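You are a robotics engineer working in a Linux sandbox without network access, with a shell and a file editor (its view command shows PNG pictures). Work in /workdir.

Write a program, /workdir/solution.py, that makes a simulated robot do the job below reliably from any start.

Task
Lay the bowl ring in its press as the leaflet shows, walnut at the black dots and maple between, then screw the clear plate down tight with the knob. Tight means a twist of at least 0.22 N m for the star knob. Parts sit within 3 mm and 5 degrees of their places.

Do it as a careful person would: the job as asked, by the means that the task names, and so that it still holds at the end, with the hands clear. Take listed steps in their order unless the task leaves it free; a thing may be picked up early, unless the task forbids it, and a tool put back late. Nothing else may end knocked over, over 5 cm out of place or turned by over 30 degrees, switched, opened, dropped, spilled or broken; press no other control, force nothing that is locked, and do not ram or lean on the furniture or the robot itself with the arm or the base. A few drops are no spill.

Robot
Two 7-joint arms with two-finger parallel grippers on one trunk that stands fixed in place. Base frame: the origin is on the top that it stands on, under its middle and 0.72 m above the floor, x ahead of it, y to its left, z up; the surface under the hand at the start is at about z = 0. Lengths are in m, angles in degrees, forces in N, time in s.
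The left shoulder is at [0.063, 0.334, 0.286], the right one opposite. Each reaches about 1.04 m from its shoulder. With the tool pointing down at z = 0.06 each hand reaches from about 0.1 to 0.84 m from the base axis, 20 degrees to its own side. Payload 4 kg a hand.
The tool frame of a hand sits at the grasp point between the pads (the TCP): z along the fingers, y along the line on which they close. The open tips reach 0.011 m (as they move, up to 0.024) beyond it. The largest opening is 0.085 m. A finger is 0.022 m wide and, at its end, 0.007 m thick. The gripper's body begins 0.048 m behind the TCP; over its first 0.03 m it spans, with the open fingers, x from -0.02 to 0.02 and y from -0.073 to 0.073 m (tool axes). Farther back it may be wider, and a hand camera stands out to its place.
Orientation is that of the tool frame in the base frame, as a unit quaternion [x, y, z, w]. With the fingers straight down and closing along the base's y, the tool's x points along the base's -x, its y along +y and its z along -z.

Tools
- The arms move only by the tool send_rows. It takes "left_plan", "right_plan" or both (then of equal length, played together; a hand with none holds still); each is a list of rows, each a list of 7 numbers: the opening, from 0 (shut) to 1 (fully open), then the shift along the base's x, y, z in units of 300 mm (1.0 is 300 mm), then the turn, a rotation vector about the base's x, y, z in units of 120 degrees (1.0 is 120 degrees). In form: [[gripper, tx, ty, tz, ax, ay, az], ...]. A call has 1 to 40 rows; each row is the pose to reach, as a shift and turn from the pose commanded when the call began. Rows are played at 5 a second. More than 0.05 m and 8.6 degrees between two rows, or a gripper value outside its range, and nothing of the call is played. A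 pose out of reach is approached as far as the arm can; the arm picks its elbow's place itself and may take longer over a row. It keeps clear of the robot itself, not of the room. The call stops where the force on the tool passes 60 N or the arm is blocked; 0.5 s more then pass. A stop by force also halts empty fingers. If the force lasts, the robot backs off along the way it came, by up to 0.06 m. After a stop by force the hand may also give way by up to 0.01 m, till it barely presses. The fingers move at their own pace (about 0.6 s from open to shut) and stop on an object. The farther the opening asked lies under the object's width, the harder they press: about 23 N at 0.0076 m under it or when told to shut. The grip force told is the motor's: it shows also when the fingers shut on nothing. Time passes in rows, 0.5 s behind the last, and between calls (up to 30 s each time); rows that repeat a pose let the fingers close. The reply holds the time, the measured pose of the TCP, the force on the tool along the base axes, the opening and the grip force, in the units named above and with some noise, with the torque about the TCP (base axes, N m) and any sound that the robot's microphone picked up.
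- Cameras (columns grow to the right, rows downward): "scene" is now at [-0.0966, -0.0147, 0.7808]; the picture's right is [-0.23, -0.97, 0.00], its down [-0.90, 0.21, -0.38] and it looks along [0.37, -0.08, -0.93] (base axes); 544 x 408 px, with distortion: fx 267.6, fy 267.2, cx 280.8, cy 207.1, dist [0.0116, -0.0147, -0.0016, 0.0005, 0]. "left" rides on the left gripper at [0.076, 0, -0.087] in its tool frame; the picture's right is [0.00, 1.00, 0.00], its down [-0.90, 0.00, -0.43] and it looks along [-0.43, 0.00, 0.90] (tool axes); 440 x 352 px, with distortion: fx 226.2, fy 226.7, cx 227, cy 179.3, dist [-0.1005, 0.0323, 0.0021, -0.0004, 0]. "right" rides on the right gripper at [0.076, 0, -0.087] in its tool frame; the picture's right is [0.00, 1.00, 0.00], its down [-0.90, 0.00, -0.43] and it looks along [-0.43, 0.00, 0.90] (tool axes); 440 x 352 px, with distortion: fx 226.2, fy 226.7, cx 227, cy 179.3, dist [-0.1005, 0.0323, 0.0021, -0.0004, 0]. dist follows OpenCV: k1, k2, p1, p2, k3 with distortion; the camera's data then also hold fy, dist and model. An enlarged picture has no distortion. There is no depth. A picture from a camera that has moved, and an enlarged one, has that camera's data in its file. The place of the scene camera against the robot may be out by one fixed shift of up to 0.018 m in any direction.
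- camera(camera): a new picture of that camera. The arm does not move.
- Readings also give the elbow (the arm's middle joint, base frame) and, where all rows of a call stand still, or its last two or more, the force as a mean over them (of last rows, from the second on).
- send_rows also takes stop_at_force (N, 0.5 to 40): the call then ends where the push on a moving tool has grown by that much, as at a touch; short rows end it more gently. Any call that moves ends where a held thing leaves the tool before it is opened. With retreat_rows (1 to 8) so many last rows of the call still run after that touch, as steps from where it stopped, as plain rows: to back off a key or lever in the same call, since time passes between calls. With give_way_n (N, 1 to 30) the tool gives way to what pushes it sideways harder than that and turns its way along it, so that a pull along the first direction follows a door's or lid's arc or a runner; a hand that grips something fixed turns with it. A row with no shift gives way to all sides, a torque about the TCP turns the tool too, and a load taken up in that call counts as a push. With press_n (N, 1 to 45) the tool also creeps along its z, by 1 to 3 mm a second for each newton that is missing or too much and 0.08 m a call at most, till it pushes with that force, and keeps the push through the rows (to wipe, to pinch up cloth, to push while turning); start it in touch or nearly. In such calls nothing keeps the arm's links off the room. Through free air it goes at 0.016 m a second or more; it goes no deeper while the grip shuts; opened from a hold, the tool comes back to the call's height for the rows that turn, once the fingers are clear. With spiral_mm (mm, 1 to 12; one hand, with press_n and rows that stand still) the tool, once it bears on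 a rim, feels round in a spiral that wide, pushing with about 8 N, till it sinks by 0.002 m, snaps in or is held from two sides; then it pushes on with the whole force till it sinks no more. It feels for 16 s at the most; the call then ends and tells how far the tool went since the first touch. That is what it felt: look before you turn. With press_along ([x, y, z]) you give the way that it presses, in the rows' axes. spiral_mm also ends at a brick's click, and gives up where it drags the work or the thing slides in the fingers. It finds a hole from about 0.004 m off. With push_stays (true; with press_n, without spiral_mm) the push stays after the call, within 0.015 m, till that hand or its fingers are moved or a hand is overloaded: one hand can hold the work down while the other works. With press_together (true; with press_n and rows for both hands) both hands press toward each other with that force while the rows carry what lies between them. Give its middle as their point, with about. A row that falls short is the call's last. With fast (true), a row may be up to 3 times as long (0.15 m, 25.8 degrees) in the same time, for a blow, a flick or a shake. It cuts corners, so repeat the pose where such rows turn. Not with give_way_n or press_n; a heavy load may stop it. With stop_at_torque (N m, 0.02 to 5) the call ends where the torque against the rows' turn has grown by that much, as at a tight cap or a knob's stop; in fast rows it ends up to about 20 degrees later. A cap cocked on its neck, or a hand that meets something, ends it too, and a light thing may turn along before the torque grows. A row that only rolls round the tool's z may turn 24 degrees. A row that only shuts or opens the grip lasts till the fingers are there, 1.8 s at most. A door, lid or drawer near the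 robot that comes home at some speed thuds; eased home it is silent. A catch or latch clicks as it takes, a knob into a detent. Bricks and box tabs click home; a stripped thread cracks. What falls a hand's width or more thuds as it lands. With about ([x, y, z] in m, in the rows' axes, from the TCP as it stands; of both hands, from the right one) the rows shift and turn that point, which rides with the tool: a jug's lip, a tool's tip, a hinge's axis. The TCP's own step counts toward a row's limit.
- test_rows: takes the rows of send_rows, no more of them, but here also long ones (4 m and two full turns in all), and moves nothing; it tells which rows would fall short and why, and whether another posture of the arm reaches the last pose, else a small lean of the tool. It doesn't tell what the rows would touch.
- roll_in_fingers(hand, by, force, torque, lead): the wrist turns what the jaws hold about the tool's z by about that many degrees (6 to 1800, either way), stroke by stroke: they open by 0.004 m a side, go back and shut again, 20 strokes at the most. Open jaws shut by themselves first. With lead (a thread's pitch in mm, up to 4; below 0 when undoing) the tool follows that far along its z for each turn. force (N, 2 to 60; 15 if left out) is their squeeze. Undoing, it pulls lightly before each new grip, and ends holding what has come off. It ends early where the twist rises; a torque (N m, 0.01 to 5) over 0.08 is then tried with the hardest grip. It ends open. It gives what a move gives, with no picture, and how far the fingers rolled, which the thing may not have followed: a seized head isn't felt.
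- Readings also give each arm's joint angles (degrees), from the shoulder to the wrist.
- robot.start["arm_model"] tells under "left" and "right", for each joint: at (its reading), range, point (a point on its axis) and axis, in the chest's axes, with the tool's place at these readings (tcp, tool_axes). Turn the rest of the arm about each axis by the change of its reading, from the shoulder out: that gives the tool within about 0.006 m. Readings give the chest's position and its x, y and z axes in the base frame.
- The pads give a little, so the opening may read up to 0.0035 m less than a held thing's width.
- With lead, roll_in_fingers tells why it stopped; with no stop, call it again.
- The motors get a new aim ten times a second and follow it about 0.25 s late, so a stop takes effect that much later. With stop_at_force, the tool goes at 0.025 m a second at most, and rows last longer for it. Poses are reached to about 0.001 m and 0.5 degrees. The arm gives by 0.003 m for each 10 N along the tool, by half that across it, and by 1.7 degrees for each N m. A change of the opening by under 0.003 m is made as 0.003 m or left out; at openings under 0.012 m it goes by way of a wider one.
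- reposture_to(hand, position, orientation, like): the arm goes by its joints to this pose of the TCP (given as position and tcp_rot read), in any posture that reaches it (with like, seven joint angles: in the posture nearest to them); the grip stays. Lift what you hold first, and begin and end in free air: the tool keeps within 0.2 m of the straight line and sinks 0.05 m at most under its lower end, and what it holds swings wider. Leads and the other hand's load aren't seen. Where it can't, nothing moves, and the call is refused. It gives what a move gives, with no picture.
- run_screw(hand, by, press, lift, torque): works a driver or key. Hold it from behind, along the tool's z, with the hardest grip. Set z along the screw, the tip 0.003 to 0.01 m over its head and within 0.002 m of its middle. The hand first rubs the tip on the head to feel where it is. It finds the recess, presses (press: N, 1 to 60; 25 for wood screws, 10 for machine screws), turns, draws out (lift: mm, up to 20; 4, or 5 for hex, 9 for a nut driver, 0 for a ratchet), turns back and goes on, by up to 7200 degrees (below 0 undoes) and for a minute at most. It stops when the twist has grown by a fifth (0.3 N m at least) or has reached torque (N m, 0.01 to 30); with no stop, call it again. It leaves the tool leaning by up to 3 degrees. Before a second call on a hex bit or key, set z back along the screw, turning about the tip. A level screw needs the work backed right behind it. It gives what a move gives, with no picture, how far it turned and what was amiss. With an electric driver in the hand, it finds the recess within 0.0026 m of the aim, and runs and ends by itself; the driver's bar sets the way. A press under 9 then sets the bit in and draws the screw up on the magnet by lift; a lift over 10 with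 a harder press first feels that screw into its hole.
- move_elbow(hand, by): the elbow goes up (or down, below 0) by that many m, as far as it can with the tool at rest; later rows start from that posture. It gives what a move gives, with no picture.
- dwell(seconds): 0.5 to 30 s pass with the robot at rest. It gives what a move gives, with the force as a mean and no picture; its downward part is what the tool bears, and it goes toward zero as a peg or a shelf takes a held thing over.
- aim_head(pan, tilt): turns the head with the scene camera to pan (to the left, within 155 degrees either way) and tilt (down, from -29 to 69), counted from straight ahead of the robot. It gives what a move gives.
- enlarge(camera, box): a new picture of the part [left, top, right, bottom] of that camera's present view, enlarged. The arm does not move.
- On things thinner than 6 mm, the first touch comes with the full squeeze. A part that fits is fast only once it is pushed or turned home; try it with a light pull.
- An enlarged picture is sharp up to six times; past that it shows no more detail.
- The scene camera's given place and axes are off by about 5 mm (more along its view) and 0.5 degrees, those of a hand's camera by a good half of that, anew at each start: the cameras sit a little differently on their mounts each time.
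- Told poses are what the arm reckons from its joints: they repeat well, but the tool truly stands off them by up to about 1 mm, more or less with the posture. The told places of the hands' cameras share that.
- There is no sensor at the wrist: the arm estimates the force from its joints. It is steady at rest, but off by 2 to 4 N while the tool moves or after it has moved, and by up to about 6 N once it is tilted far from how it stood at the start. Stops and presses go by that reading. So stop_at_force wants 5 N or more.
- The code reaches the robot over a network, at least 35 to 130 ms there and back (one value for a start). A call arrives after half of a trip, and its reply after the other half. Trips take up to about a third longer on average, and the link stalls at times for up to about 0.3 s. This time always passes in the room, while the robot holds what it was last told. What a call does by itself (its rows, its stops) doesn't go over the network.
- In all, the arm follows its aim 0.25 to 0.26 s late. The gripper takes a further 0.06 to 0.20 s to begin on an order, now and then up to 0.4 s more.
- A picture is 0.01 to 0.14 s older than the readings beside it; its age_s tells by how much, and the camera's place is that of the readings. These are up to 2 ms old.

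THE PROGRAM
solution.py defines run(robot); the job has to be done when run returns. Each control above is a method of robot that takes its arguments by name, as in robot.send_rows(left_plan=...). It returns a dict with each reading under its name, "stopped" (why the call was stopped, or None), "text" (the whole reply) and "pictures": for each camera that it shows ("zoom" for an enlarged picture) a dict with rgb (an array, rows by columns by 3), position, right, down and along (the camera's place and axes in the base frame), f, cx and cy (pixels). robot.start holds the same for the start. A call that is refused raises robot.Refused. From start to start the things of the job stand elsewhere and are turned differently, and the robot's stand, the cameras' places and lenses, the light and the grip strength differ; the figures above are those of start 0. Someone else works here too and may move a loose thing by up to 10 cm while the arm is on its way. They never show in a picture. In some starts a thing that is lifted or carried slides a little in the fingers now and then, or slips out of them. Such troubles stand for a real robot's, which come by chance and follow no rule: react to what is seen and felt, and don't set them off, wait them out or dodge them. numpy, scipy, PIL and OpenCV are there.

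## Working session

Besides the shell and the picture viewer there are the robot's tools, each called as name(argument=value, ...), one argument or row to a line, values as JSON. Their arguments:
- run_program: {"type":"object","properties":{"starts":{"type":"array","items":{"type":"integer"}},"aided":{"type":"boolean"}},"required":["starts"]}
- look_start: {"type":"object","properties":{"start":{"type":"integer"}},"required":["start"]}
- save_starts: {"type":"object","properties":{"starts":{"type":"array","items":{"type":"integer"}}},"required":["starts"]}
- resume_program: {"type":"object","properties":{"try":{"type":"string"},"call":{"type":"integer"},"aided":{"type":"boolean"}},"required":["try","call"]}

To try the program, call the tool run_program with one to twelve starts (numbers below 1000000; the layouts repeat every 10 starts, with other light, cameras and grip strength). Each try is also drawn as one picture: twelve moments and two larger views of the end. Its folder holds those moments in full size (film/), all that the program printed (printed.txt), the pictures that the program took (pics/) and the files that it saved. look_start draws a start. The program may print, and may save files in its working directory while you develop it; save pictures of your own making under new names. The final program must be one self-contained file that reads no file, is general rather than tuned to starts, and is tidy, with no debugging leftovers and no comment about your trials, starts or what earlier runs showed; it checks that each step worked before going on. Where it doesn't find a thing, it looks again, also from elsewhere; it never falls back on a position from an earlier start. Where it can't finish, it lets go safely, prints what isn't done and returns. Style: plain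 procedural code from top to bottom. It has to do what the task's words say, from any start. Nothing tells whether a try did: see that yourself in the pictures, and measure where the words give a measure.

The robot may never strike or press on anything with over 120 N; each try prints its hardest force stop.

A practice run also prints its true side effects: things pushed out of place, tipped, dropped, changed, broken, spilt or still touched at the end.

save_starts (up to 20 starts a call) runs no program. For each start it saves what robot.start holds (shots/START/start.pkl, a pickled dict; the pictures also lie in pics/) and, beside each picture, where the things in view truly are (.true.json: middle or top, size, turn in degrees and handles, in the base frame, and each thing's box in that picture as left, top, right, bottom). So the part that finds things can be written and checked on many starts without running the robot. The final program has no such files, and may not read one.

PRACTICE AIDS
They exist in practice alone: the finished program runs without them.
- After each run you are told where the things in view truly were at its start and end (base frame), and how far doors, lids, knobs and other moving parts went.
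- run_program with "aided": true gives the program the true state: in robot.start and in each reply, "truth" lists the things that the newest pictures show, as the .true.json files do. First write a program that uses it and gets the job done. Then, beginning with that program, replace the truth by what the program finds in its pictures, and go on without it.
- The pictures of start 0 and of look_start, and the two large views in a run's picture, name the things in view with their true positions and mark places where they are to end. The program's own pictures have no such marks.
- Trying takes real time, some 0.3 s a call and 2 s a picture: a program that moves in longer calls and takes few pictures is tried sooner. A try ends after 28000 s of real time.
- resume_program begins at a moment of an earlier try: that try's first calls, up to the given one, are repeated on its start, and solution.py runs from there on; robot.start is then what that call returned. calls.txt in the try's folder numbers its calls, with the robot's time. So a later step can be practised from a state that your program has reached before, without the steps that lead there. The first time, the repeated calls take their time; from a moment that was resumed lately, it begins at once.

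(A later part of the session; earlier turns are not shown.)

```bash
cd /workdir; cut -c1-130 runs/017_start5/printed.txt | grep -v "enlarge\|camera\|look\|located" | awk '!/^   #/' | head -90 | tr '\n' ';' | sed 's/grasp/\ngrasp/g; s/   / /g'; echo; grep -n -A32 "^grasp plate right" runs/017_start5/printed.txt | cut -c1-260 | grep -v "enlarge\|camera" | head -34
```

```text
calibrated 4 [0.31009, 0.14961, -0.32832, -0.00126, -0.00134, 0.00238, -0.00043, -0.00144, -0.00033] 0.84;
grasp walnut right 0 [-0.51 -0.86  0.  ] 0.028 False 15.7;TROUBLE the walnut did not come along; slot 0 [0.016 0.018] [0.73 0.26 0.46]; slot 1 [0.02  0.017] [0.69 0.24 0.53]; slot 2 [0.019 0.018] [0.72 0.25 0.49]; slot 3 [0.019 0.019] [0.75 0.27 0.43]; slot 4 [0.02  0.021] [0.75 0.27 0.43]; slot 5 [0.02  0.019] [0.72 0.26 0.39]; slot 6 [0.02  0.019] [0.76 0.28 0.29]; slot 7 [0.021 0.021] [0.72 0.26 0.4 ];stray [0.356 0.032 0.011] [ 0.04 -0.01 -1.  ] 15.4;
grasp maple right 0 [ 0.95  0.32 -0.04] 0.028 False 4.9;TROUBLE the maple did not come along; slot 0 [0.021 0.021] [0.73 0.26 0.47]; slot 1 [0.018 0.019] [0.69 0.24 0.52]; slot 2 [0.019 0.019] [0.73 0.26 0.48]; slot 3 [0.02  0.019] [0.75 0.27 0.42]; slot 4 [0.02  0.021] [0.74 0.26 0.44]; slot 5 [0.019 0.019] [0.72 0.26 0.39]; slot 6 [0.019 0.018] [0.77 0.28 0.27]; slot 7 [0.021 0.021] [0.72 0.26 0.38];stray [0.346 0.03  0.011] [ 0.06  0.02 -1.  ] 18.5;
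grasp maple right 0 [-0.91 -0.42  0.06] 0.028 False 4.5;TROUBLE the maple did not come along; slot 0 [0.017 0.019] [0.73 0.26 0.45]; slot 1 [0.017 0.018] [0.69 0.24 0.52]; slot 2 [0.019 0.019] [0.72 0.25 0.48]; slot 3 [0.019 0.019] [0.75 0.27 0.42]; slot 4 [0.022 0.021] [0.75 0.27 0.43]; slot 5 [0.019 0.018] [0.72 0.26 0.39]; slot 6 [0.021 0.018] [0.75 0.28 0.28]; slot 7 [0.02 0.02] [0.72 0.26 0.39];stray [0.248 0.214 0.031] [-1. -0. -0.04] -1.2;
grasp walnut right 0 [ 0.78 -0.63 -0.  ] 0.028 True 1.7; fence 0.0585; first 0.007; depth 0.0072;
grasp walnut right 0 [ 0.3  -0.95 -0.  ] 0.028 True 0.9; fence 0.0588; first 0.0072; depth 0.0072;
grasp walnut right 0 [-0.27  0.96 -0.  ] 0.028 True 2.5; fence 0.0586; first 0.0071; depth 0.0073;
grasp walnut right 0 [-0.57 -0.82  0.  ] 0.028 True 2.8;TROUBLE the walnut did not come along; slot 0 [0.041 0.039] [ 0.77  0.42 -0.27]; slot 1 [0.02 0.02] [0.69 0.25 0.32]; slot 2 [0.041 0.041] [ 0.65  0.37 -0.24]; slot 3 [0.02  0.019] [0.74 0.28 0.16]; slot 4 [0.041 0.041] [ 0.64  0.36 -0.19]; slot 5 [0.02 0.02] [0.71 0.27 0.27]; slot 6 [0.02  0.019] [0.76 0.28 0.27]; slot 7 [0.02  0.021] [0.71 0.26 0.29];stray [0.248 0.214 0.031] [-1. -0.01 -0.03] -1.3;
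grasp walnut right 0 [-0.58 -0.82  0.  ] 0.028 True 2.9;TROUBLE the walnut did not come along; slot 0 [0.04  0.038] [ 0.77  0.42 -0.27]; slot 1 [0.021 0.02 ] [0.69 0.25 0.31]; slot 2 [0.041 0.041] [ 0.65  0.37 -0.24]; slot 3 [0.02  0.019] [0.74 0.28 0.17]; slot 4 [0.04 0.04] [ 0.64  0.36 -0.19]; slot 5 [0.019 0.02 ] [0.71 0.27 0.27]; slot 6 [0.02  0.019] [0.76 0.28 0.26]; slot 7 [0.022 0.021] [0.72 0.26 0.3 ];stray [0.34  0.018 0.012] [-0.01 -0.  1.  ] 8.8;
grasp walnut right 0 [-0.58 -0.82  0.  ] 0.028 True 2.4;TROUBLE the walnut did not come along; slot 0 [0.039 0.039] [ 0.76  0.42 -0.27]; slot 1 [0.019 0.02 ] [0.69 0.25 0.32]; slot 2 [0.041 0.04 ] [ 0.65  0.37 -0.24]; slot 3 [0.019 0.018] [0.74 0.28 0.17]; slot 4 [0.04  0.041] [ 0.64  0.36 -0.19]; slot 5 [0.018 0.02 ] [0.72 0.27 0.27]; slot 6 [0.021 0.018] [0.76 0.28 0.26]; slot 7 [0.021 0.02 ] [0.72 0.26 0.3 ];stray [0.247 0.213 0.031] [-1.  0.  0.05] -2.8;
grasp walnut right 0 [-0.58 -0.82  0.  ] 0.028 True 1.8; fence 0.0589; first 0.007; depth 0.0073;
grasp maple right 0 [ 0.78 -0.63  0.  ] 0.028 True 0.9; fence 0.0585; first 0.007; depth 0.007;
grasp maple right 0 [ 0.02 -1. -0.  ] 0.028 True 2.9; fence 0.0593; first 0.0071;
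681:grasp plate right 0 [0.96 0.28 0.  ] 0.034 True 0.5
682-   #477 repos 984.0s l [0.247, 0.206, 0.2469] [0.1, 0.8, -0.1] 0.0476 0.1 [-17, -9, -42, 124, -7, 62, 31]
683-   #478 repos 987.7s l [0.1459, 0.4995, 0.2618] [-1.1, 0.3, 0.8] 0.0476 0.2 [-32, -15, 23, 127, 6, 67, 44]
684-   #479 repos 991.0s l [0.0599, 0.6924, 0.2676] [-1.3, 0.8, 0.5] 0.0476 0.1 [-87, 10, 2, 102, 0, 67, 0]
685-   #480 send_ 992.5s r [0.0601, -0.693, 0.2676] [-0.1, -1.7, 0.0] 0.0473 0.0 [-90, 10, 0, 102, 0, 67, 0]
686-   #481 repos 995.7s r [0.3715, -0.3004, 0.1768] [-2.5, -2.4, 1.5] 0.0473 0.1 [-38, 19, -55, 120, 20, 50, 13]
687-   #482 repos 1000.0s r [0.3698, -0.06, 0.1249] [-0.9, -3.5, 0.4] 0.0473 0.0 [41, 27, 0, 108, 0, 44, 65]
689-   look right plate [('plate', array([ 0.371, -0.061]))]
690-   located [ 0.3696 -0.0577  0.019 ] -85.4 [0. 0. 1.] 0.67
691-   #484 send_ 1001.5s r [0.3686, -0.0572, 0.0636] [-1.3, -1.4, 0.6] 0.0473 0.1 [40, 34, -1, 111, 1, 34, 67]
692-   #485 send_ 1003.1s r [0.3691, -0.0579, 0.0374] [-0.6, -1.9, 1.9] 0.0473 0.1 [39, 37, -1, 112, 1, 29, 67]
693-   #486 send_ 1004.8s r [0.3698, -0.0579, 0.0386] [-2.3, -2.3, 8.2] 0.0351 29.8 [39, 37, -1, 112, 1, 29, 67]
694-   #487 send_ 1006.4s r [0.37, -0.0577, 0.1267] [-2.0, -1.6, -2.7] 0.0351 29.3 [40, 27, 0, 108, 0, 44, 68]
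696-   #489 repos 1008.4s r [0.3092, 0.1505, 0.1247] [-2.3, -2.2, -1.7] 0.0351 29.3 [61, 41, -1, 81, 0, 57, 56]
698-   #491 send_ 1009.2s r [0.3097, 0.1494, 0.1253] [-1.9, -3.0, -1.8] 0.0351 28.9 [61, 40, -1, 81, 0, 57, 56]
699-   #492 send_ 1012.1s r [0.3098, 0.1496, 0.0787] [-1.3, -1.4, -0.2] 0.0351 29.5 [61, 44, -1, 84, 1, 51, 56] stopped in row 3 (right hand): the force on the tool changed by as much as was asked; the commanded pose now lies on the row's line, as far along as
701-plate [0.31009193 0.14960631 0.0787    ]
702-   #494 send_ 1013.6s r [0.3098, 0.1496, 0.0786] [-1.3, -1.9, 1.9] 0.0467 0.0 [61, 44, -1, 84, 1, 51, 56]
703-   #495 send_ 1014.7s r [0.3099, 0.1499, 0.1246] [-1.3, -1.9, -1.5] 0.0467 0.2 [61, 41, -2, 81, 1, 57, 56]
705-grasp knob right 0 [0.82 0.57 0.  ] 0.039 True 0.3
706-   #497 send_ 1016.2s r [0.3099, 0.1499, 0.1246] [-1.7, -2.1, -1.2] 0.0516 0.0 [61, 41, -2, 81, 1, 57, 56]
707-   #498 repos 1018.3s r [0.4584, 0.0142, 0.1251] [-3.6, -1.6, -1.5] 0.0516 0.0 [39, 39, -1, 84, 1, 55, 83]
709-   look right knob [('knob', array([0.455, 0.017]))]
710-   located [0.4533 0.0189 0.0165] -85.0 [0. 0. 1.] 0.79
711-   #500 send_ 1019.8s r [0.4532, 0.0193, 0.058] [-2.1, -1.4, 0.8] 0.0516 0.1 [40, 45, -2, 88, 2, 46, 82]
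712-   #501 send_ 1021.4s r [0.4537, 0.0188, 0.0328] [-2.0, -1.4, 2.6] 0.0516 0.1 [40, 47, -2, 89, 2, 43, 81]
713-   #502 send_ 1022.8s r [0.4538, 0.0189, 0.0328] [-1.8, -1.2, 2.7] 0.0429 30.4 [40, 47, -2, 89, 2, 43, 81]
```

```bash
cd /workdir && ls && ls src w && wc -l src/*.py && cat src/a_head.py src/b_arm.py src/c_move.py
```

```text
__pycache__
pics
runs
shots
solution.py
src
start0
w
src:
a_head.py
b_arm.py
c_move.py
d_see.py
dev.py
e_parts.py
f_scan.py
f_survey.py
g_fetch.py
h_lay.py
x1.py
x2.py
x3.py
x4.py

w:
a.png
body.py
build.sh
geo.pkl
geo.py
geo2.py
geo3.py
ih.py
kin.py
lib.py
m0.png
m1.png
m2.png
mont.py
mvs.py
sol.py
t1.py
t2.py
t3.py
t4.py
t5.py
t6.py
t7.py
t8.py
t9.py
   90 src/a_head.py
  160 src/b_arm.py
   80 src/c_move.py
  179 src/d_see.py
   44 src/dev.py
  199 src/e_parts.py
  136 src/f_scan.py
  136 src/f_survey.py
  207 src/g_fetch.py
  100 src/h_lay.py
   28 src/x1.py
   36 src/x2.py
   26 src/x3.py
   14 src/x4.py
 1435 total
"""Lay the segmented bowl ring in its press and screw the clear plate down.

Lengths are in metres, angles in degrees, forces in newtons. A pose is a pair
of a position and a rotation matrix in the base frame.
"""
from itertools import combinations, product
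from types import SimpleNamespace

import cv2
import numpy as np
from scipy.ndimage import gaussian_filter
from scipy.optimize import least_squares
from scipy.sparse.csgraph import dijkstra
from scipy.spatial.transform import Rotation

# The robot.
SIDE = {"left": 1, "right": -1}
OTHER = {"left": "right", "right": "left"}
SHOULDER = {hand: np.array([0.06, 0.33 * side, 0.2858]) for hand, side in SIDE.items()}
UPPER_ARM, FOREARM, WRIST_TO_TCP = 0.4208, 0.3144, 0.3095
JOINT_LOW = np.array([-165, -118, -165, 14, -165, -110, -165])
JOINT_HIGH = np.array([165, 118, 165, 141, 165, 110, 165])
PARKED = np.array([-90, 10, 0, 103, 0, 67, 0.0])
FULL_OPENING = 0.085
FINGER_TIP, FINGER_PLAY = 0.024, 0.0065
# Balls (x, y, z, radius) that cover the hand, in its tool frame, and the trunk.
HAND_BALLS = np.array(
    [[0, 0, z, 0.047] for z in (-0.26, -0.21, -0.16)]
    + [[0, 0, -0.11, 0.043], [0.076, 0, -0.095, 0.028], [-0.05, 0, -0.11, 0.033]]
    + [[0.055, y, -0.165, 0.033] for y in (-0.022, 0.022)]
    + [[0, y, -0.06, 0.032] for y in (-0.034, 0.034)]
    + [[0, y, -0.015, 0.022] for y in (-0.022, 0.022)]
    + [[0, y, 0.012, 0.014] for y in (-0.02, 0.02)])
TRUNK_BALLS = np.array(
    [[0, 0, 0.015, 0.053], [0.045, 0, 0.065, 0.037], [-0.045, 0, 0.09, 0.04],
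     [-0.09, 0, 0.11, 0.048], [-0.13, 0, 0.85, 0.13]]
    + [[0.042 - 0.26 * z, 0, z, 0.028] for z in np.arange(0.1, 0.76, 0.04)])

# The bench.
BENCH_HALF_WIDTH = 0.58
LEAFLET_HALF_WIDTH, LEAFLET_HEIGHT, LEAFLET_DEPTH, LEAFLET_LEAN = 0.21, 0.265, 0.195, 28.7
SHELF_DEPTH, SHELF_UNDERSIDE = 0.155, 0.55
HOVER = 0.125
# Wood and red plastic exceed the blue top by this much in the logarithm of red over blue.
WARM = 0.44

# The press.
BOARD_HALF, BOARD_TOP, FENCE_TOP, ROD_TOP = 0.095, 0.018, 0.025, 0.074
DOT_CIRCLE, DOT_RADIUS, SLOT_CIRCLE = 0.072, 0.0044, 0.04975
RING_TOP, BOSS_TOP = 0.04, 0.068
SCAN_HALF, SCAN_HEIGHT = 0.125, 0.1
THREAD_PITCH_MM = 1.25
WOODS = ("walnut", "maple")
CLUTTER_CELL = 0.002


class Trouble(Exception):
    """A step did not work."""


# ---------------------------------------------------------------- geometry

def turn(axes, angles):
    return Rotation.from_euler(axes, angles, degrees=True).as_matrix()


def level(heading):
    """Horizontal unit vector."""
    return np.array([np.cos(np.radians(heading)), np.sin(np.radians(heading)), 0.0])


def heading_of(vector):
    return np.degrees(np.arctan2(vector[1], vector[0]))


def wrap(angle, period=360):
    return (angle + period / 2) % period - period / 2


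def up(height):
    return np.array([0.0, 0.0, height])


def tool_axes(closing, pitch=0):
    """Fingers that close along a direction and point down, or lean so that the camera rises."""
    down = closing[2] * closing - up(1)
    down /= np.linalg.norm(down)
    return np.c_[np.cross(closing, down), closing, down] @ turn("Y", pitch)


# ---------------------------------------------------------------- arm planning

def arm_chain(hand, joints):
    """Elbow, wrist, TCP and tool axes for each row of joint angles."""
    q = np.atleast_2d(joints) * np.array([-1, 0, 1, 0, 1, 0, 1]) * SIDE[hand]
    q[:, 1::2] = np.atleast_2d(joints)[:, 1::2]
    q[:, 6] += 180
    axes = turn("ZY", q[:, :2])
    elbow = SHOULDER[hand] + UPPER_ARM * axes[:, :, 2]
    axes = axes @ turn("ZY", q[:, 2:4])
    wrist = elbow + FOREARM * axes[:, :, 2]
    axes = axes @ turn("ZYZ", q[:, 4:])
    return elbow, wrist, wrist + WRIST_TO_TCP * axes[:, :, 2], axes


def solve_arm(hand, position, axes, swivel):
    """Joint angles for a tool pose, the elbow swung aside by swivel; None out of reach."""
    reach = position - WRIST_TO_TCP * axes[:, 2] - SHOULDER[hand]
    length = np.linalg.norm(reach)
    if not 0.24 < length < UPPER_ARM + FOREARM:
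        return None
    line = reach / length
    over = up(1) - line[2] * line
    over /= np.linalg.norm(over)
    out = level(swivel)[0] * over + level(swivel)[1] * np.cross(over, line)
    part = (UPPER_ARM ** 2 - FOREARM ** 2 + length ** 2) / (2 * length)
    upper = part * line + np.sqrt(UPPER_ARM ** 2 - part ** 2) * out
    frame, q = np.eye(3), []
    for link, near in ((upper, heading_of(reach)), (reach - upper, 0), (axes[:, 2], 0)):
        link = frame.T @ link
        twist, bend = heading_of(link), heading_of([link[2], np.hypot(link[0], link[1])])
        if abs(wrap(twist - near)) > 90:
            twist, bend = wrap(twist + 180), -bend
        q += [twist, bend]
        frame = frame @ turn("ZY", [twist, bend])
    q = np.array(q + [heading_of(-frame.T @ axes[:, 0])])
    q[::2] *= SIDE[hand] * np.array([-1, 1, 1, 1])
    return q if np.all((q > JOINT_LOW) & (q < JOINT_HIGH)) else None


def column_balls(hand):
    return np.array([[*SHOULDER[hand][:2], z, 0.05 if z < 0.25 else 0.065]
                     for z in np.linspace(0.03, 0.286, 8)])


def arm_balls(hand, joints, tool_balls):
    """Centres and radii of balls that cover the moving links; the hand's come last."""
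    elbow, wrist, tcp, axes = arm_chain(hand, joints)
    links = [SHOULDER[hand] + t * (elbow - SHOULDER[hand]) for t in np.linspace(0.2, 1, 7)]
    links += [elbow + t * (wrist - elbow) for t in np.linspace(0.2, 1, 5)]
    tool = tcp[:, None] + np.einsum("nij,kj->nki", axes, tool_balls[:, :3])
    radii = [0.052] * 6 + [0.065] + [0.047] * 4 + [0.056] + list(tool_balls[:, 3])
    return np.concatenate([np.stack(links, 1), tool], 1), np.array(radii)


def ball_gap(centres, radii, balls):
    gaps = np.linalg.norm(centres[:, :, None] - balls[:, :3], axis=3) - balls[:, 3]
    return (gaps.min(2) - radii).min(1)


def clearance(job, hand, joints, other_joints=None):
    """Least distance of the arm from the room and the rest of the robot, for each posture."""
    tool_balls = np.vstack([HAND_BALLS, job.load])
    centres, radii = arm_balls(hand, joints, tool_balls)
    other = OTHER[hand]
    if other_joints is None:
        other_joints = job.reading[other + "_joint angles"]
    theirs, their_radii = arm_balls(other, other_joints, HAND_BALLS)
    robot = np.vstack([TRUNK_BALLS, column_balls(other), np.c_[theirs[0], their_radii]])
    rod = np.array([[*job.press[:2], ROD_TOP - 0.005, 0.005]])
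    tool = np.arange(len(radii) - len(tool_balls), len(radii))
    body = tool[tool_balls[:, 2] < -0.05]
    gaps = [ball_gap(centres, radii, robot),
            ball_gap(centres[:, tool], radii[tool], column_balls(hand)),
            ball_gap(centres[:, body], radii[body] - 0.012, rod),
            (centres[:, body, 2] - radii[body]).min(1)]
    z = centres[..., 2]
    to_wall = (job.wall.middle - centres) @ job.wall.normal
    room = np.minimum(to_wall, np.maximum(to_wall - SHELF_DEPTH, SHELF_UNDERSIDE - z))
    offset = centres - job.leaflet.middle
    behind = offset @ job.leaflet.normal
    aside = np.abs(offset @ np.cross(up(1), job.leaflet.normal))
    face = z * level(LEAFLET_LEAN)[1] - behind * level(LEAFLET_LEAN)[0]
    leaflet = np.max([face, z - LEAFLET_HEIGHT, aside - job.leaflet.half_width,
                      behind - LEAFLET_DEPTH], axis=0)
    gaps.append((np.minimum(room, leaflet) - radii).min(1))
    return np.min(gaps, axis=0)


def best_posture(job, hand, positions, axes):
    """A near posture, elbow high and clear, that serves for all positions: angles and cost."""
    best = (None, np.inf)
    for swivel in (0, -12, 12, -25, 25, -40, 40, -55, 55):
        cost = abs(swivel) / 25
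        if cost >= best[1]:
            break
        joints = [solve_arm(hand, position, axes, swivel) for position in np.atleast_2d(positions)]
        if all(q is not None for q in joints) and np.ptp(joints, axis=0).max() < 45:
            gap = clearance(job, hand, np.array(joints), PARKED).min()
            cost += 150 * max(0, 0.025 - gap)
            cost += np.abs(joints[0] - job.reading[hand + "_joint angles"]).max() / 300
            if gap > 0.004 and cost < best[1]:
                best = (joints[0], cost)
    return best


def leg_is_clear(job, hand, start, end, margin, floor):
    """Whether the straight way between two postures, joint by joint, is free."""
    steps = np.linspace(0, 1, 3 + int(np.abs(end - start).max() / 2.5))[:, None]
    joints = start + steps * (end - start)
    _, _, tcp, axes = arm_chain(hand, joints)
    load = tcp[:, 2:] + axes[:, 2] @ job.load[:, :3].T - job.load[:, 3]
    bow = np.linalg.norm(tcp - tcp[0] - steps * (tcp[-1] - tcp[0]), axis=1).max()
    lowest = max(floor, min(tcp[0, 2], tcp[-1, 2]) - 0.035)
    if bow > 0.13 or tcp[:, 2].min() < lowest or np.any(load < 0.04):
        return False
    gaps = clearance(job, hand, joints)
    away = np.minimum(steps, 1 - steps)[:, 0] * np.abs(end - start).max()
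    return bool(np.all(gaps >= np.minimum(0.015, margin + away * 0.0005)))


def plan_route(job, hand, goal):
    """Postures that lead from the present one to the goal, found on a random road map."""
    nodes = [np.array(job.reading[hand + "_joint angles"], float), goal]
    ends = arm_chain(hand, np.array(nodes))[2]
    margin = min(0.015, clearance(job, hand, np.array(nodes)).min() - 0.004)
    floor = min(HOVER, ends[:, 2].min()) - 0.01
    checked = {}
    for count in (2, 30, 70, 140):
        while len(nodes) < count:
            share = job.random.choice([0, 1, job.random.random()])
            position = ends[0] + share * (ends[1] - ends[0]) + job.random.normal(0, 0.1, 3)
            position[2] = job.random.uniform(HOVER, 0.3)
            axes = tool_axes(level(heading_of(position - SHOULDER[hand]) - 90))
            q = solve_arm(hand, position, axes, job.random.normal(0, 22))
            if q is not None:
                q[6] = nodes[0][6] + job.random.random() * (goal[6] - nodes[0][6])
                if clearance(job, hand, q)[0] > 0.02:
                    nodes.append(q)
        steps = np.abs(np.array(nodes)[:, None] - np.array(nodes))
        costs = steps.max(2) + 0.2 * steps.sum(2) + 15
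        while True:
            for (i, j), clear in checked.items():
                if not clear:
                    costs[i, j] = costs[j, i] = 0
            before = dijkstra(costs, indices=1, return_predecessors=True)[1]
            if before[0] < 0:
                break
            path = [0]
            while path[-1] != 1:
                path.append(int(before[path[-1]]))
            legs = list(zip(path, path[1:]))
            for i, j in legs:
                if (i, j) not in checked:
                    checked[i, j] = leg_is_clear(job, hand, nodes[i], nodes[j], margin, floor)
            if all(checked[leg] for leg in legs):
                return [nodes[i] for i in path[1:]]
    raise Trouble(f"the {hand} arm has no clear way")


# ---------------------------------------------------------------- moving

def tool_pose(job, hand):
    return (np.array(job.reading[hand + "_position"]),
            Rotation.from_quat(job.reading[hand + "_tcp_rot"]).as_matrix())


def command(job, hand, control, aim=None, **arguments):
    """Call a control that moves a hand; keep the readings and the pose that it now aims at."""
    if control != "send_rows":
        arguments["hand"] = hand
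    try:
        reply = getattr(job.robot, control)(**arguments)
    except job.robot.Refused as refusal:
        raise Trouble(f"the {hand} arm refused: {refusal}")
    job.reading.update(reply)
    stopped = reply["stopped"]
    job.aim[hand] = tool_pose(job, hand) if aim is None or stopped else aim
    guarded = any(key.startswith(("stop_at", "press_n", "torque")) for key in arguments)
    if stopped and ("left the tool" in stopped or not guarded):
        raise Trouble(stopped)
    return reply


def travel(job, hand, goal):
    """Go through free air to a posture."""
    if goal is None:
        raise Trouble(f"the {hand} arm cannot reach there")
    route = plan_route(job, hand, goal)
    _, _, positions, all_axes = arm_chain(hand, np.array(route))
    for q, aim in zip(route, zip(positions, all_axes)):
        command(job, hand, "reposture_to", aim, position=aim[0].tolist(), like=q.tolist(),
                orientation=Rotation.from_matrix(aim[1]).as_quat().tolist())


def play(job, hand, shifts, twists, aim=None, **options):
    """Play rows of shifts and turns from the commanded pose."""
    opening = np.full(len(shifts), job.opening[hand] / FULL_OPENING)
    options[hand + "_plan"] = np.c_[opening, shifts / 0.3, twists / 120].tolist()
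    return command(job, hand, "send_rows", aim, **options)


def move(job, hand, position, axes=None, rest=0, **options):
    """Move the tool in a straight line."""
    start, start_axes = job.aim[hand]
    axes = start_axes if axes is None else axes
    shift = position - start
    twist = Rotation.from_matrix(axes @ start_axes.T).as_rotvec(degrees=True)
    count = int(max(np.linalg.norm(shift) / 0.02, np.linalg.norm(twist) / 6) + 1)
    shares = np.minimum(np.arange(1, count + rest + 1) / count, 1)[:, None]
    reply = play(job, hand, shares * shift, shares * twist, (position, axes), **options)
    if reply["stopped"]:
        share = (job.aim[hand][0] - start) @ shift / (shift @ shift)
        job.aim[hand] = (start + share * shift, axes)
    return reply


def set_opening(job, hand, width):
    job.opening[hand] = width
    move(job, hand, job.aim[hand][0], rest=2)
    return job.reading[hand + "_width"]


def park(job, hand):
    """Swing an arm out to its side, away from the work."""
    if np.abs(job.reading[hand + "_joint angles"] - PARKED).max() > 10:
        travel(job, hand, PARKED)


def posture_over(job, hand, point, height, pitches=(0, 20, 40), headings=range(0, 360, 30)):
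    """A near and easy posture with the tool aimed at a point from that far above, or None."""
    best = (None, np.inf)
    for pitch, heading in product(pitches, headings):
        if pitch / 8 < best[1]:
            axes = tool_axes(level(heading), pitch)
            q, cost = best_posture(job, hand, point - height * axes[:, 2], axes)
            best = min(best, (q, cost + pitch / 8), key=lambda option: option[1])
    return best[0]
```

```bash
cd /workdir && cat src/d_see.py src/e_parts.py
```

```text
# ---------------------------------------------------------------- pictures

def project(picture, points):
    """Pixels at which points of the base frame show."""
    offset = np.asarray(points, float) - picture["position"]
    depth = np.maximum(offset @ picture["along"], 1e-3)
    x, y = offset @ picture["right"] / depth, offset @ picture["down"] / depth
    if "dist" in picture:
        k1, k2, p1, p2, k3 = picture["dist"]
        r2 = np.minimum(x * x + y * y, 2.5)
        gain = 1 + r2 * (k1 + r2 * (k2 + r2 * k3))
        x, y = (x * gain + 2 * p1 * x * y + p2 * (r2 + 2 * x * x),
                y * gain + 2 * p2 * x * y + p1 * (r2 + 2 * y * y))
    return np.stack([picture["f"] * x + picture["cx"],
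                     picture.get("fy", picture["f"]) * y + picture["cy"]], -1)


def sample(image, pixels):
    """An image's values at a grid of pixels; NaN outside it."""
    pixels = np.clip(pixels, -9999, 9999).astype(np.float32)
    return cv2.remap(image.astype(np.float32), pixels[..., 0], pixels[..., 1], cv2.INTER_LINEAR,
                     borderValue=(np.nan,) * 4)


def remounted(picture, error):
    """The picture with its camera shifted and turned by a mounting error, in its own axes."""
    axes = np.c_[picture["right"], picture["down"], picture["along"]]
    right, down, along = (axes @ Rotation.from_rotvec(error[3:]).as_matrix()).T
    return dict(picture, position=picture["position"] + axes @ error[:3],
                right=right, down=down, along=along)


def take_picture(job, camera, target=None, radius=None):
    """A whole picture, or one enlarged to show that radius around a target."""
    if target is None:
        picture = job.robot.camera(camera=camera)["pictures"][camera]
    else:
        lens = camera_now(job, camera)
        height, width = lens["rgb"].shape[:2]
        half = lens["f"] * radius / ((target - lens["position"]) @ lens["along"])
        half = np.minimum(half * np.array([width / height, 1]), [width / 2, height / 2])
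        middle = np.clip(project(lens, target), half, np.array([width, height]) - half)
        box = np.clip(np.r_[middle - half, middle + half], 0, [width, height] * 2)
        picture = job.robot.enlarge(camera=camera, box=box.round().tolist())["pictures"]["zoom"]
    return remounted(picture, job.mount_error[camera])


def camera_now(job, camera):
    """The data of a camera as it stands, worked out from an earlier picture."""
    lens = job.lens[camera]
    if camera == "scene":
        return lens
    position, axes = tool_pose(job, camera)
    return dict(lens, position=position + axes @ lens["position"],
                **{key: axes @ lens[key] for key in ("right", "down", "along")})


def ground_grid(middle, half_x, half_y, cell):
    """A level grid of points; rows run along x, columns along y."""
    x, y = np.meshgrid(np.arange(-half_x, half_x, cell), np.arange(-half_y, half_y, cell),
                       indexing="ij")
    return middle + np.stack([x, y, np.zeros_like(x)], -1)


def disc(size):
    return cv2.getStructuringElement(cv2.MORPH_ELLIPSE, (size, size))


def tints(rgb):
    """Red over blue, red over green and brightness, as logarithms."""
    red, green, blue = np.moveaxis(np.log(rgb.astype(np.float32) + 4), 2, 0)
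    overexposed = rgb[..., 0] > 247
    red = np.where(overexposed, np.maximum(red, green + 0.8 * (green - blue)), red)
    return np.stack([red - blue, red - green, green], -1)


def tints_against_bench(picture):
    """The picture's tints less those of the blue bench top, which cancels the light's cast."""
    image = tints(picture["rgb"])
    pixels = image.reshape(-1, 3)
    pixels = pixels[pixels[:, 2] > np.percentile(pixels[:, 2], 20)]
    blue = pixels[pixels[:, 0] < np.percentile(pixels[:, 0], 4) + 0.17]
    return image - np.median(blue, axis=0)


def fill_outline(picture, points):
    """Mask of the pixels that a convex body covers."""
    mask = np.zeros(picture["rgb"].shape[:2], np.uint8)
    pixels = np.clip(project(picture, points), -3000, 3000)
    return cv2.fillConvexPoly(mask, cv2.convexHull((pixels * 8).round().astype(np.int32)), 1,
                              shift=3) > 0


def prism(outline, *heights):
    return np.array([[x, y, z] for z in heights for x, y in outline])


def polygon(radius, corners, first=0.0):
    return [radius * level(first + 360 * k / corners)[:2] for k in range(corners)]


def placed(points, pose):
    return pose[0] + points @ pose[1].T


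# ---------------------------------------------------------------- the room and the press

def strongest_line(points, length):
    """The line across the view, of at most that length, which most points lie on."""
    best = (0, None)
    for heading in np.arange(-30, 30.1, 1.0):
        ahead, aside = points @ level(heading), points @ level(heading + 90)
        for distance in np.unique((ahead / 0.004).round()) * 0.004:
            on = np.sort(aside[np.abs(ahead - distance) < 0.005])
            if len(on) > best[0]:
                counts = np.searchsorted(on, on + length) - np.arange(len(on))
                first = int(counts.argmax())
                if counts[first] > best[0]:
                    best = (counts[first], (heading, distance, on[first:first + counts[first]]))
    if best[0] < 30:
        return None
    heading, distance, on = best[1]
    middle = distance * level(heading) + (on[0] + on[-1]) / 2 * level(heading + 90)
    return SimpleNamespace(middle=middle, normal=level(heading), half_width=length - np.ptp(on) / 2)


def find_room(picture):
    """The wall and the foot of the leaflet: where the blue bench top ends, away from the robot."""
    grid = ground_grid(np.array([0.65, 0, 0]), 0.4, 0.9, 0.005)
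    view = sample(tints_against_bench(picture), project(picture, grid))
    blue = (view[..., 0] < 0.2) & (view[..., 2] > -0.8)
    ends = blue[:-11] & blue[2:-9] & blue[3:-8] & ~blue[4:-7] & ~blue[5:-6]
    white = (view[5:-6, :, 0] < 0.55) & (view[5:-6, :, 2] > 0.3)
    wood = view[11:, :, 0] > 0.65
    points = grid[2:-9]
    return strongest_line(points[ends & wood & ~white], 2.0), \
        strongest_line(points[ends & white], 2 * LEAFLET_HALF_WIDTH + 0.01)


def find_press(picture):
    """The middle of the press: a white hub and a white fence on a yellow board."""
    cell = 0.004
    grid = ground_grid(np.array([0.25, 0, FENCE_TOP]), 0.45, 0.7, cell)
    warm = np.nan_to_num(sample(tints_against_bench(picture), project(picture, grid))[..., 0])
    radius = np.linalg.norm(ground_grid(np.zeros(3), 0.102, 0.102, cell) + [0.002, 0.002, 0], axis=2)
    bands = [cv2.filter2D(warm, -1, band / band.sum(), borderType=cv2.BORDER_CONSTANT)
             for band in (np.float32((radius > a) & (radius < b))
                          for a, b in ((0, 0.03), (0.042, 0.06), (0.069, 0.079), (0.087, 0.096)))]
    score = np.minimum(bands[1], bands[3]) - np.maximum(bands[0], bands[2])
    best = np.unravel_index(score.argmax(), score.shape)
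    return grid[best] * [1, 1, 0] if score[best] > 0.15 else None


def find_dots(picture, middle):
    """Pixels of the four black dots on the fence, and the heading of the first; None if unseen."""
    cell = 0.0007
    grid = ground_grid(middle + up(FENCE_TOP), 0.1, 0.1, cell)
    view = sample(picture["rgb"].max(2), project(picture, grid))
    view = np.nan_to_num(view, nan=np.nanmedian(view))
    around = cv2.morphologyEx(view, cv2.MORPH_CLOSE, disc(19))
    dark = cv2.GaussianBlur(1 - view / np.maximum(around, 1), (0, 0), 3)
    peaks = (dark == cv2.dilate(dark, np.ones((15, 15)))) & (dark > 0.4)
    peaks &= np.abs(np.linalg.norm(grid - middle, axis=2) - np.hypot(DOT_CIRCLE, FENCE_TOP)) < 0.014
    spots = []
    for row, column in np.argwhere(peaks):
        window = np.s_[max(row - 9, 0):row + 10, max(column - 9, 0):column + 10]
        weight = np.clip((0.7 - view[window] / around[row, column]) / 0.3, 0, 1)
        if 0.5 < weight.sum() * cell ** 2 / (np.pi * DOT_RADIUS ** 2) < 1.6:
            spots.append(np.tensordot(weight, grid[window], 2) / weight.sum())
    for four in combinations(spots, 4):
        centre = np.mean(four, axis=0)
        four = np.array(sorted(four, key=lambda spot: heading_of(spot - centre)))
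        headings = np.array([heading_of(spot - centre) for spot in four]) - 90 * np.arange(4)
        if np.ptp(headings) < 3 and np.allclose(np.linalg.norm(four - centre, axis=1),
                                                DOT_CIRCLE, atol=0.004):
            return four
    return None


# ---------------------------------------------------------------- the loose parts

def shape_of(kind):
    """The body of a part that the fingers take: a prism about the part's origin.

    A segment's x points at its long side. Depth is how far the finger tips go
    past the origin; the foot is what the part stands on.
    """
    if kind == "plate":
        return SimpleNamespace(outline=polygon(0.017, 24), half=0.009, depth=0.005, radius=0.071,
                               foot=prism(polygon(0.071, 12), -0.019), period=10)
    if kind == "knob":
        star = [(0.0201 + 0.0016 * np.cos(np.radians(6 * a))) * level(a)[:2]
                for a in range(0, 360, 10)]
        return SimpleNamespace(outline=star, half=0.0065, depth=0.008, radius=0.022,
                               foot=prism(polygon(0.007, 6), -0.0165), period=60)
    trapezoid = [(0.014, -0.026), (0.014, 0.026), (-0.014, 0.0144), (-0.014, -0.0144)]
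    return SimpleNamespace(outline=trapezoid, half=0.011, depth=0.001, radius=0.03,
                           foot=prism(trapezoid, -0.011), period=360)


def rest_height(kind, axes):
    """How high a part's origin is when it touches a level top, turned like that."""
    return -(np.vstack([corners_of(kind), shape_of(kind).foot]) @ axes[2]).min()


def corners_of(kind):
    shape = shape_of(kind)
    return prism(shape.outline, -shape.half, shape.half)


def press_mask(job, picture):
    press = (job.press, turn("Z", job.press_heading))
    board = prism(polygon(np.sqrt(2) * (BOARD_HALF + 0.001), 4, 45), 0, BOARD_TOP)
    ring = prism(polygon(0.07, 8, 22.5), BOARD_TOP, BOARD_TOP + 0.022)
    return fill_outline(picture, placed(board, press)) | fill_outline(picture, placed(ring, press))


def kind_of(warm, red, bright):
    """The part that has these tints against the bench."""
    redness = red - 0.4 * warm
    if redness > 0.27:
        return "knob"
    if redness - 0.1 * bright > 0.055:
        return "walnut"
    return "plate" if warm > 0.76 and warm - 0.3 * bright > 0.68 else "maple"


def spot_parts(job, picture):
    """The loose parts that a picture shows on the bench, with their rough places."""
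    cell = 0.002
    grid = ground_grid(np.array([0.25, 0, 0.014]), 0.55, 0.9, cell)
    pixels = project(picture, grid)
    view = cv2.GaussianBlur(sample(tints_against_bench(picture), pixels), (0, 0), 0.7)
    offset = grid - job.leaflet.middle
    hidden = (offset @ job.leaflet.normal > 0) & (
        np.abs(offset @ np.cross(up(1), job.leaflet.normal)) < job.leaflet.half_width)
    hidden |= ~(sample(press_mask(job, picture), pixels) < 0.5)
    hidden |= (grid - job.wall.middle) @ job.wall.normal > -0.02
    hidden |= np.abs((grid - job.press) @ np.cross(up(1), job.wall.normal)) > BENCH_HALF_WIDTH
    warm = (view[..., 0] > WARM) & (view[..., 2] > -1.5) & ~hidden
    solid = cv2.morphologyEx(np.uint8(warm), cv2.MORPH_OPEN, disc(7))
    count, labels, boxes, _ = cv2.connectedComponentsWithStats(solid)
    parts = []
    for label in range(1, count):
        left, top, wide, high, area = boxes[label]
        if not 3.5e-4 < area * cell ** 2 < 5.5e-3 or max(wide, high) * cell > 0.13:
            continue
        window = np.s_[max(top - 12, 0):top + high + 12, max(left - 12, 0):left + wide + 12]
        blob = np.uint8(labels[window] == label)
        around = view[window][(cv2.dilate(blob, disc(21)) > cv2.dilate(blob, disc(7)))
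                              & ~hidden[window]]
        tint = np.median(view[window][cv2.erode(blob, disc(3)) > 0], axis=0)
        bench = around[around[:, 0] < 0.2]
        if len(bench) > 0.25 * len(around):
            tint[2] -= 0.5 * np.median(bench[:, 2])
        kind = kind_of(*tint)
        on_bench = len(bench) > 0.25 * len(around)
        on_plate = kind == "plate" and np.mean(around[:, 0] < WARM) > 0.7
        if (on_bench or on_plate) and tint[2] > -1.1:
            parts.append(SimpleNamespace(kind=kind, position=grid[window][blob > 0].mean(0)))
    return parts


def match_outline(job, picture, kind, near):
    """For each way of resting, the pose near a place whose outline best covers the part's tint."""
    cell, height = 0.001, 0.014
    grid = ground_grid(near * [1, 1, 0] + up(height), 0.06, 0.06, cell)
    pixels = project(picture, grid)
    view = sample(tints_against_bench(picture), pixels)
    votes = np.clip((view[..., 0] - WARM + 0.08) / 0.1, -1, 1)
    votes[~(sample(press_mask(job, picture), pixels) < 0.5) | ~(view[..., 2] > -1.6)] = -0.1
    votes = np.nan_to_num(votes)
    eye, matches = picture["position"], []
    for rest in rests_of(kind):
        best, origin = (-np.inf,), grid[60, 60] * [1, 1, 0] + up(rest_height(kind, rest))
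        for heading in range(0, shape_of(kind).period if abs(rest[2, 2]) > 0.99 else 360, 10):
            pose = (origin, turn("Z", heading) @ rest)
            corners = placed(corners_of(kind), pose)
            flat = eye + (corners - eye) * (height - eye[2]) / (corners[:, 2:] - eye[2])
            outline = ((flat - grid[15, 15])[:, 1::-1] / cell * 8).round().astype(np.int32)
            body = cv2.fillConvexPoly(np.zeros((91, 91), np.float32), cv2.convexHull(outline), 1,
                                      shift=3)
            template = body - 0.5 * (cv2.dilate(body, disc(7)) - body)
            scores = cv2.matchTemplate(votes, template, cv2.TM_CCORR)
            row, column = np.unravel_index(scores.argmax(), scores.shape)
            if scores[row, column] > best[0]:
                cover = np.mean(votes[row:row + 91, column:column + 91][body > 0] > 0)
                shift = cell * np.array([row - 15, column - 15, 0])
                best = (scores[row, column], cover, (pose[0] + shift, pose[1]))
        matches.append(best)
    return matches


def visible_edges(kind, pose, eye):
    """Points on the edges that show from the eye, and the edges' directions, in part axes."""
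    shape, corners = shape_of(kind), corners_of(kind)
    eye, count = (eye - pose[0]) @ pose[1], len(shape.outline)
    after = (np.arange(count) + 1) % count
    normals = np.cross(corners[after] - corners[:count], up(1))
    facing = np.sum(normals * (eye - corners[:count]), axis=1) > 0
    edges = []
    for i, j in enumerate(after):
        if facing[i] or eye[2] < -shape.half:
            edges.append(corners[[i, j]])
        if facing[i] or eye[2] > shape.half:
            edges.append(corners[[count + i, count + j]])
        if facing[i] != facing[j] or (count == 4 and facing[i]):
            edges.append(corners[[j, count + j]])
    if kind == "plate":
        hole = prism(polygon(0.0043, 16), shape.half, shape.half)
        edges += [hole[[i, i + 1]] for i in range(16)]
    points, directions = [], []
    for start, end in edges:
        pieces = 1 + int(np.linalg.norm(end - start) / 0.0025)
        points += [start + (k + 0.5) / pieces * (end - start) for k in range(pieces)]
        directions += [(end - start) / np.linalg.norm(end - start)] * pieces
    return np.array(points), np.array(directions)


def fit_edges(picture, kind, pose, slides, hinge, reach):
    """Slide a part along two directions and turn it about an axis till its edges fit the picture.

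    Gives the pose and a measure of the fit between 0 and 1.
    """
    log = np.log(picture["rgb"].astype(np.float32) + 15)
    colours = np.stack([log.mean(2), 1.5 * (log[..., 0] - log[..., 2]),
                        2.5 * (log[..., 0] + log[..., 2] - 2 * log[..., 1]) / 2], -1)
    scale = picture["f"] / ((pose[0] - picture["position"]) @ picture["along"])
    step = min(0.001, reach / 3)
    while step > 0.00008:
        blur = max(0.9, 0.5 * step * scale)
        smooth = cv2.GaussianBlur(colours, (0, 0), blur)
        slope_v, slope_u = np.gradient(smooth * 2.5 * blur, axis=(0, 1))
        points, directions = visible_edges(kind, pose, picture["position"])
        offsets = np.arange(-round(reach / step), round(reach / step) + 1) * step
        trials = np.stack(np.meshgrid(offsets, offsets, offsets), -1).reshape(-1, 3)
        positions = pose[0] + trials[:, :2] @ np.array(slides)
        all_axes = Rotation.from_rotvec(trials[:, 2:] / 0.028 * hinge).as_matrix() @ pose[1]
        pixels, ahead = (project(picture, positions[:, None] + p @ all_axes.transpose(0, 2, 1))
                         for p in (points, points + 0.001 * directions))
        along = ahead - pixels
        along /= np.linalg.norm(along, axis=2, keepdims=True) + 1e-9
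        across = sample(slope_u, pixels) * along[..., 1:] - sample(slope_v, pixels) * along[..., :1]
        contrast = np.nan_to_num(np.linalg.norm(across, axis=2))
        scores = np.mean(contrast / (contrast + 0.2), axis=1)
        best = int(scores.argmax())
        pose, reach, step = (positions[best], all_axes[best]), 1.6 * step, 0.4 * step
    return pose, scores[best]


def rests_of(kind):
    """The ways in which a part can rest on a level top, the proper one first."""
    if kind in WOODS:
        return [np.eye(3)] + [turn("YZ", [90, -face]) for face in (0, 180, 112.5)]
    return [np.eye(3)]


def locate_part(job, picture, spot):
    """The exact pose of a part that was spotted in a picture; None if nothing of its shape fits."""
    matches = match_outline(job, picture, spot.kind, spot.position)
    part = None
    for index, (score, cover, pose) in enumerate(matches):
        if cover > 0.7 and score > 0.85 * max(match[0] for match in matches):
            pose, fit = fit_edges(picture, spot.kind, pose, np.eye(3)[:2], up(1), 0.004)
            fit += 0.03 * (index == 0)
            if part is None or fit > part.fit:
                part = SimpleNamespace(kind=spot.kind, position=pose[0], axes=pose[1], fit=fit)
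    if part:
        image, pose = tints_against_bench(picture), (part.position, part.axes)
        grid = ground_grid(part.position * [1, 1, 0] + up(BOARD_TOP), 0.05, 0.05, CLUTTER_CELL)
        pixels = project(picture, grid)
        own = fill_outline(picture, placed(1.15 * corners_of(part.kind), pose))
        view = sample(image, pixels)
        part.clutter = grid[(view[..., 0] > WARM) & (view[..., 2] > -1.1)
                            & (sample(own, pixels) < 0.5)]
    return part
```

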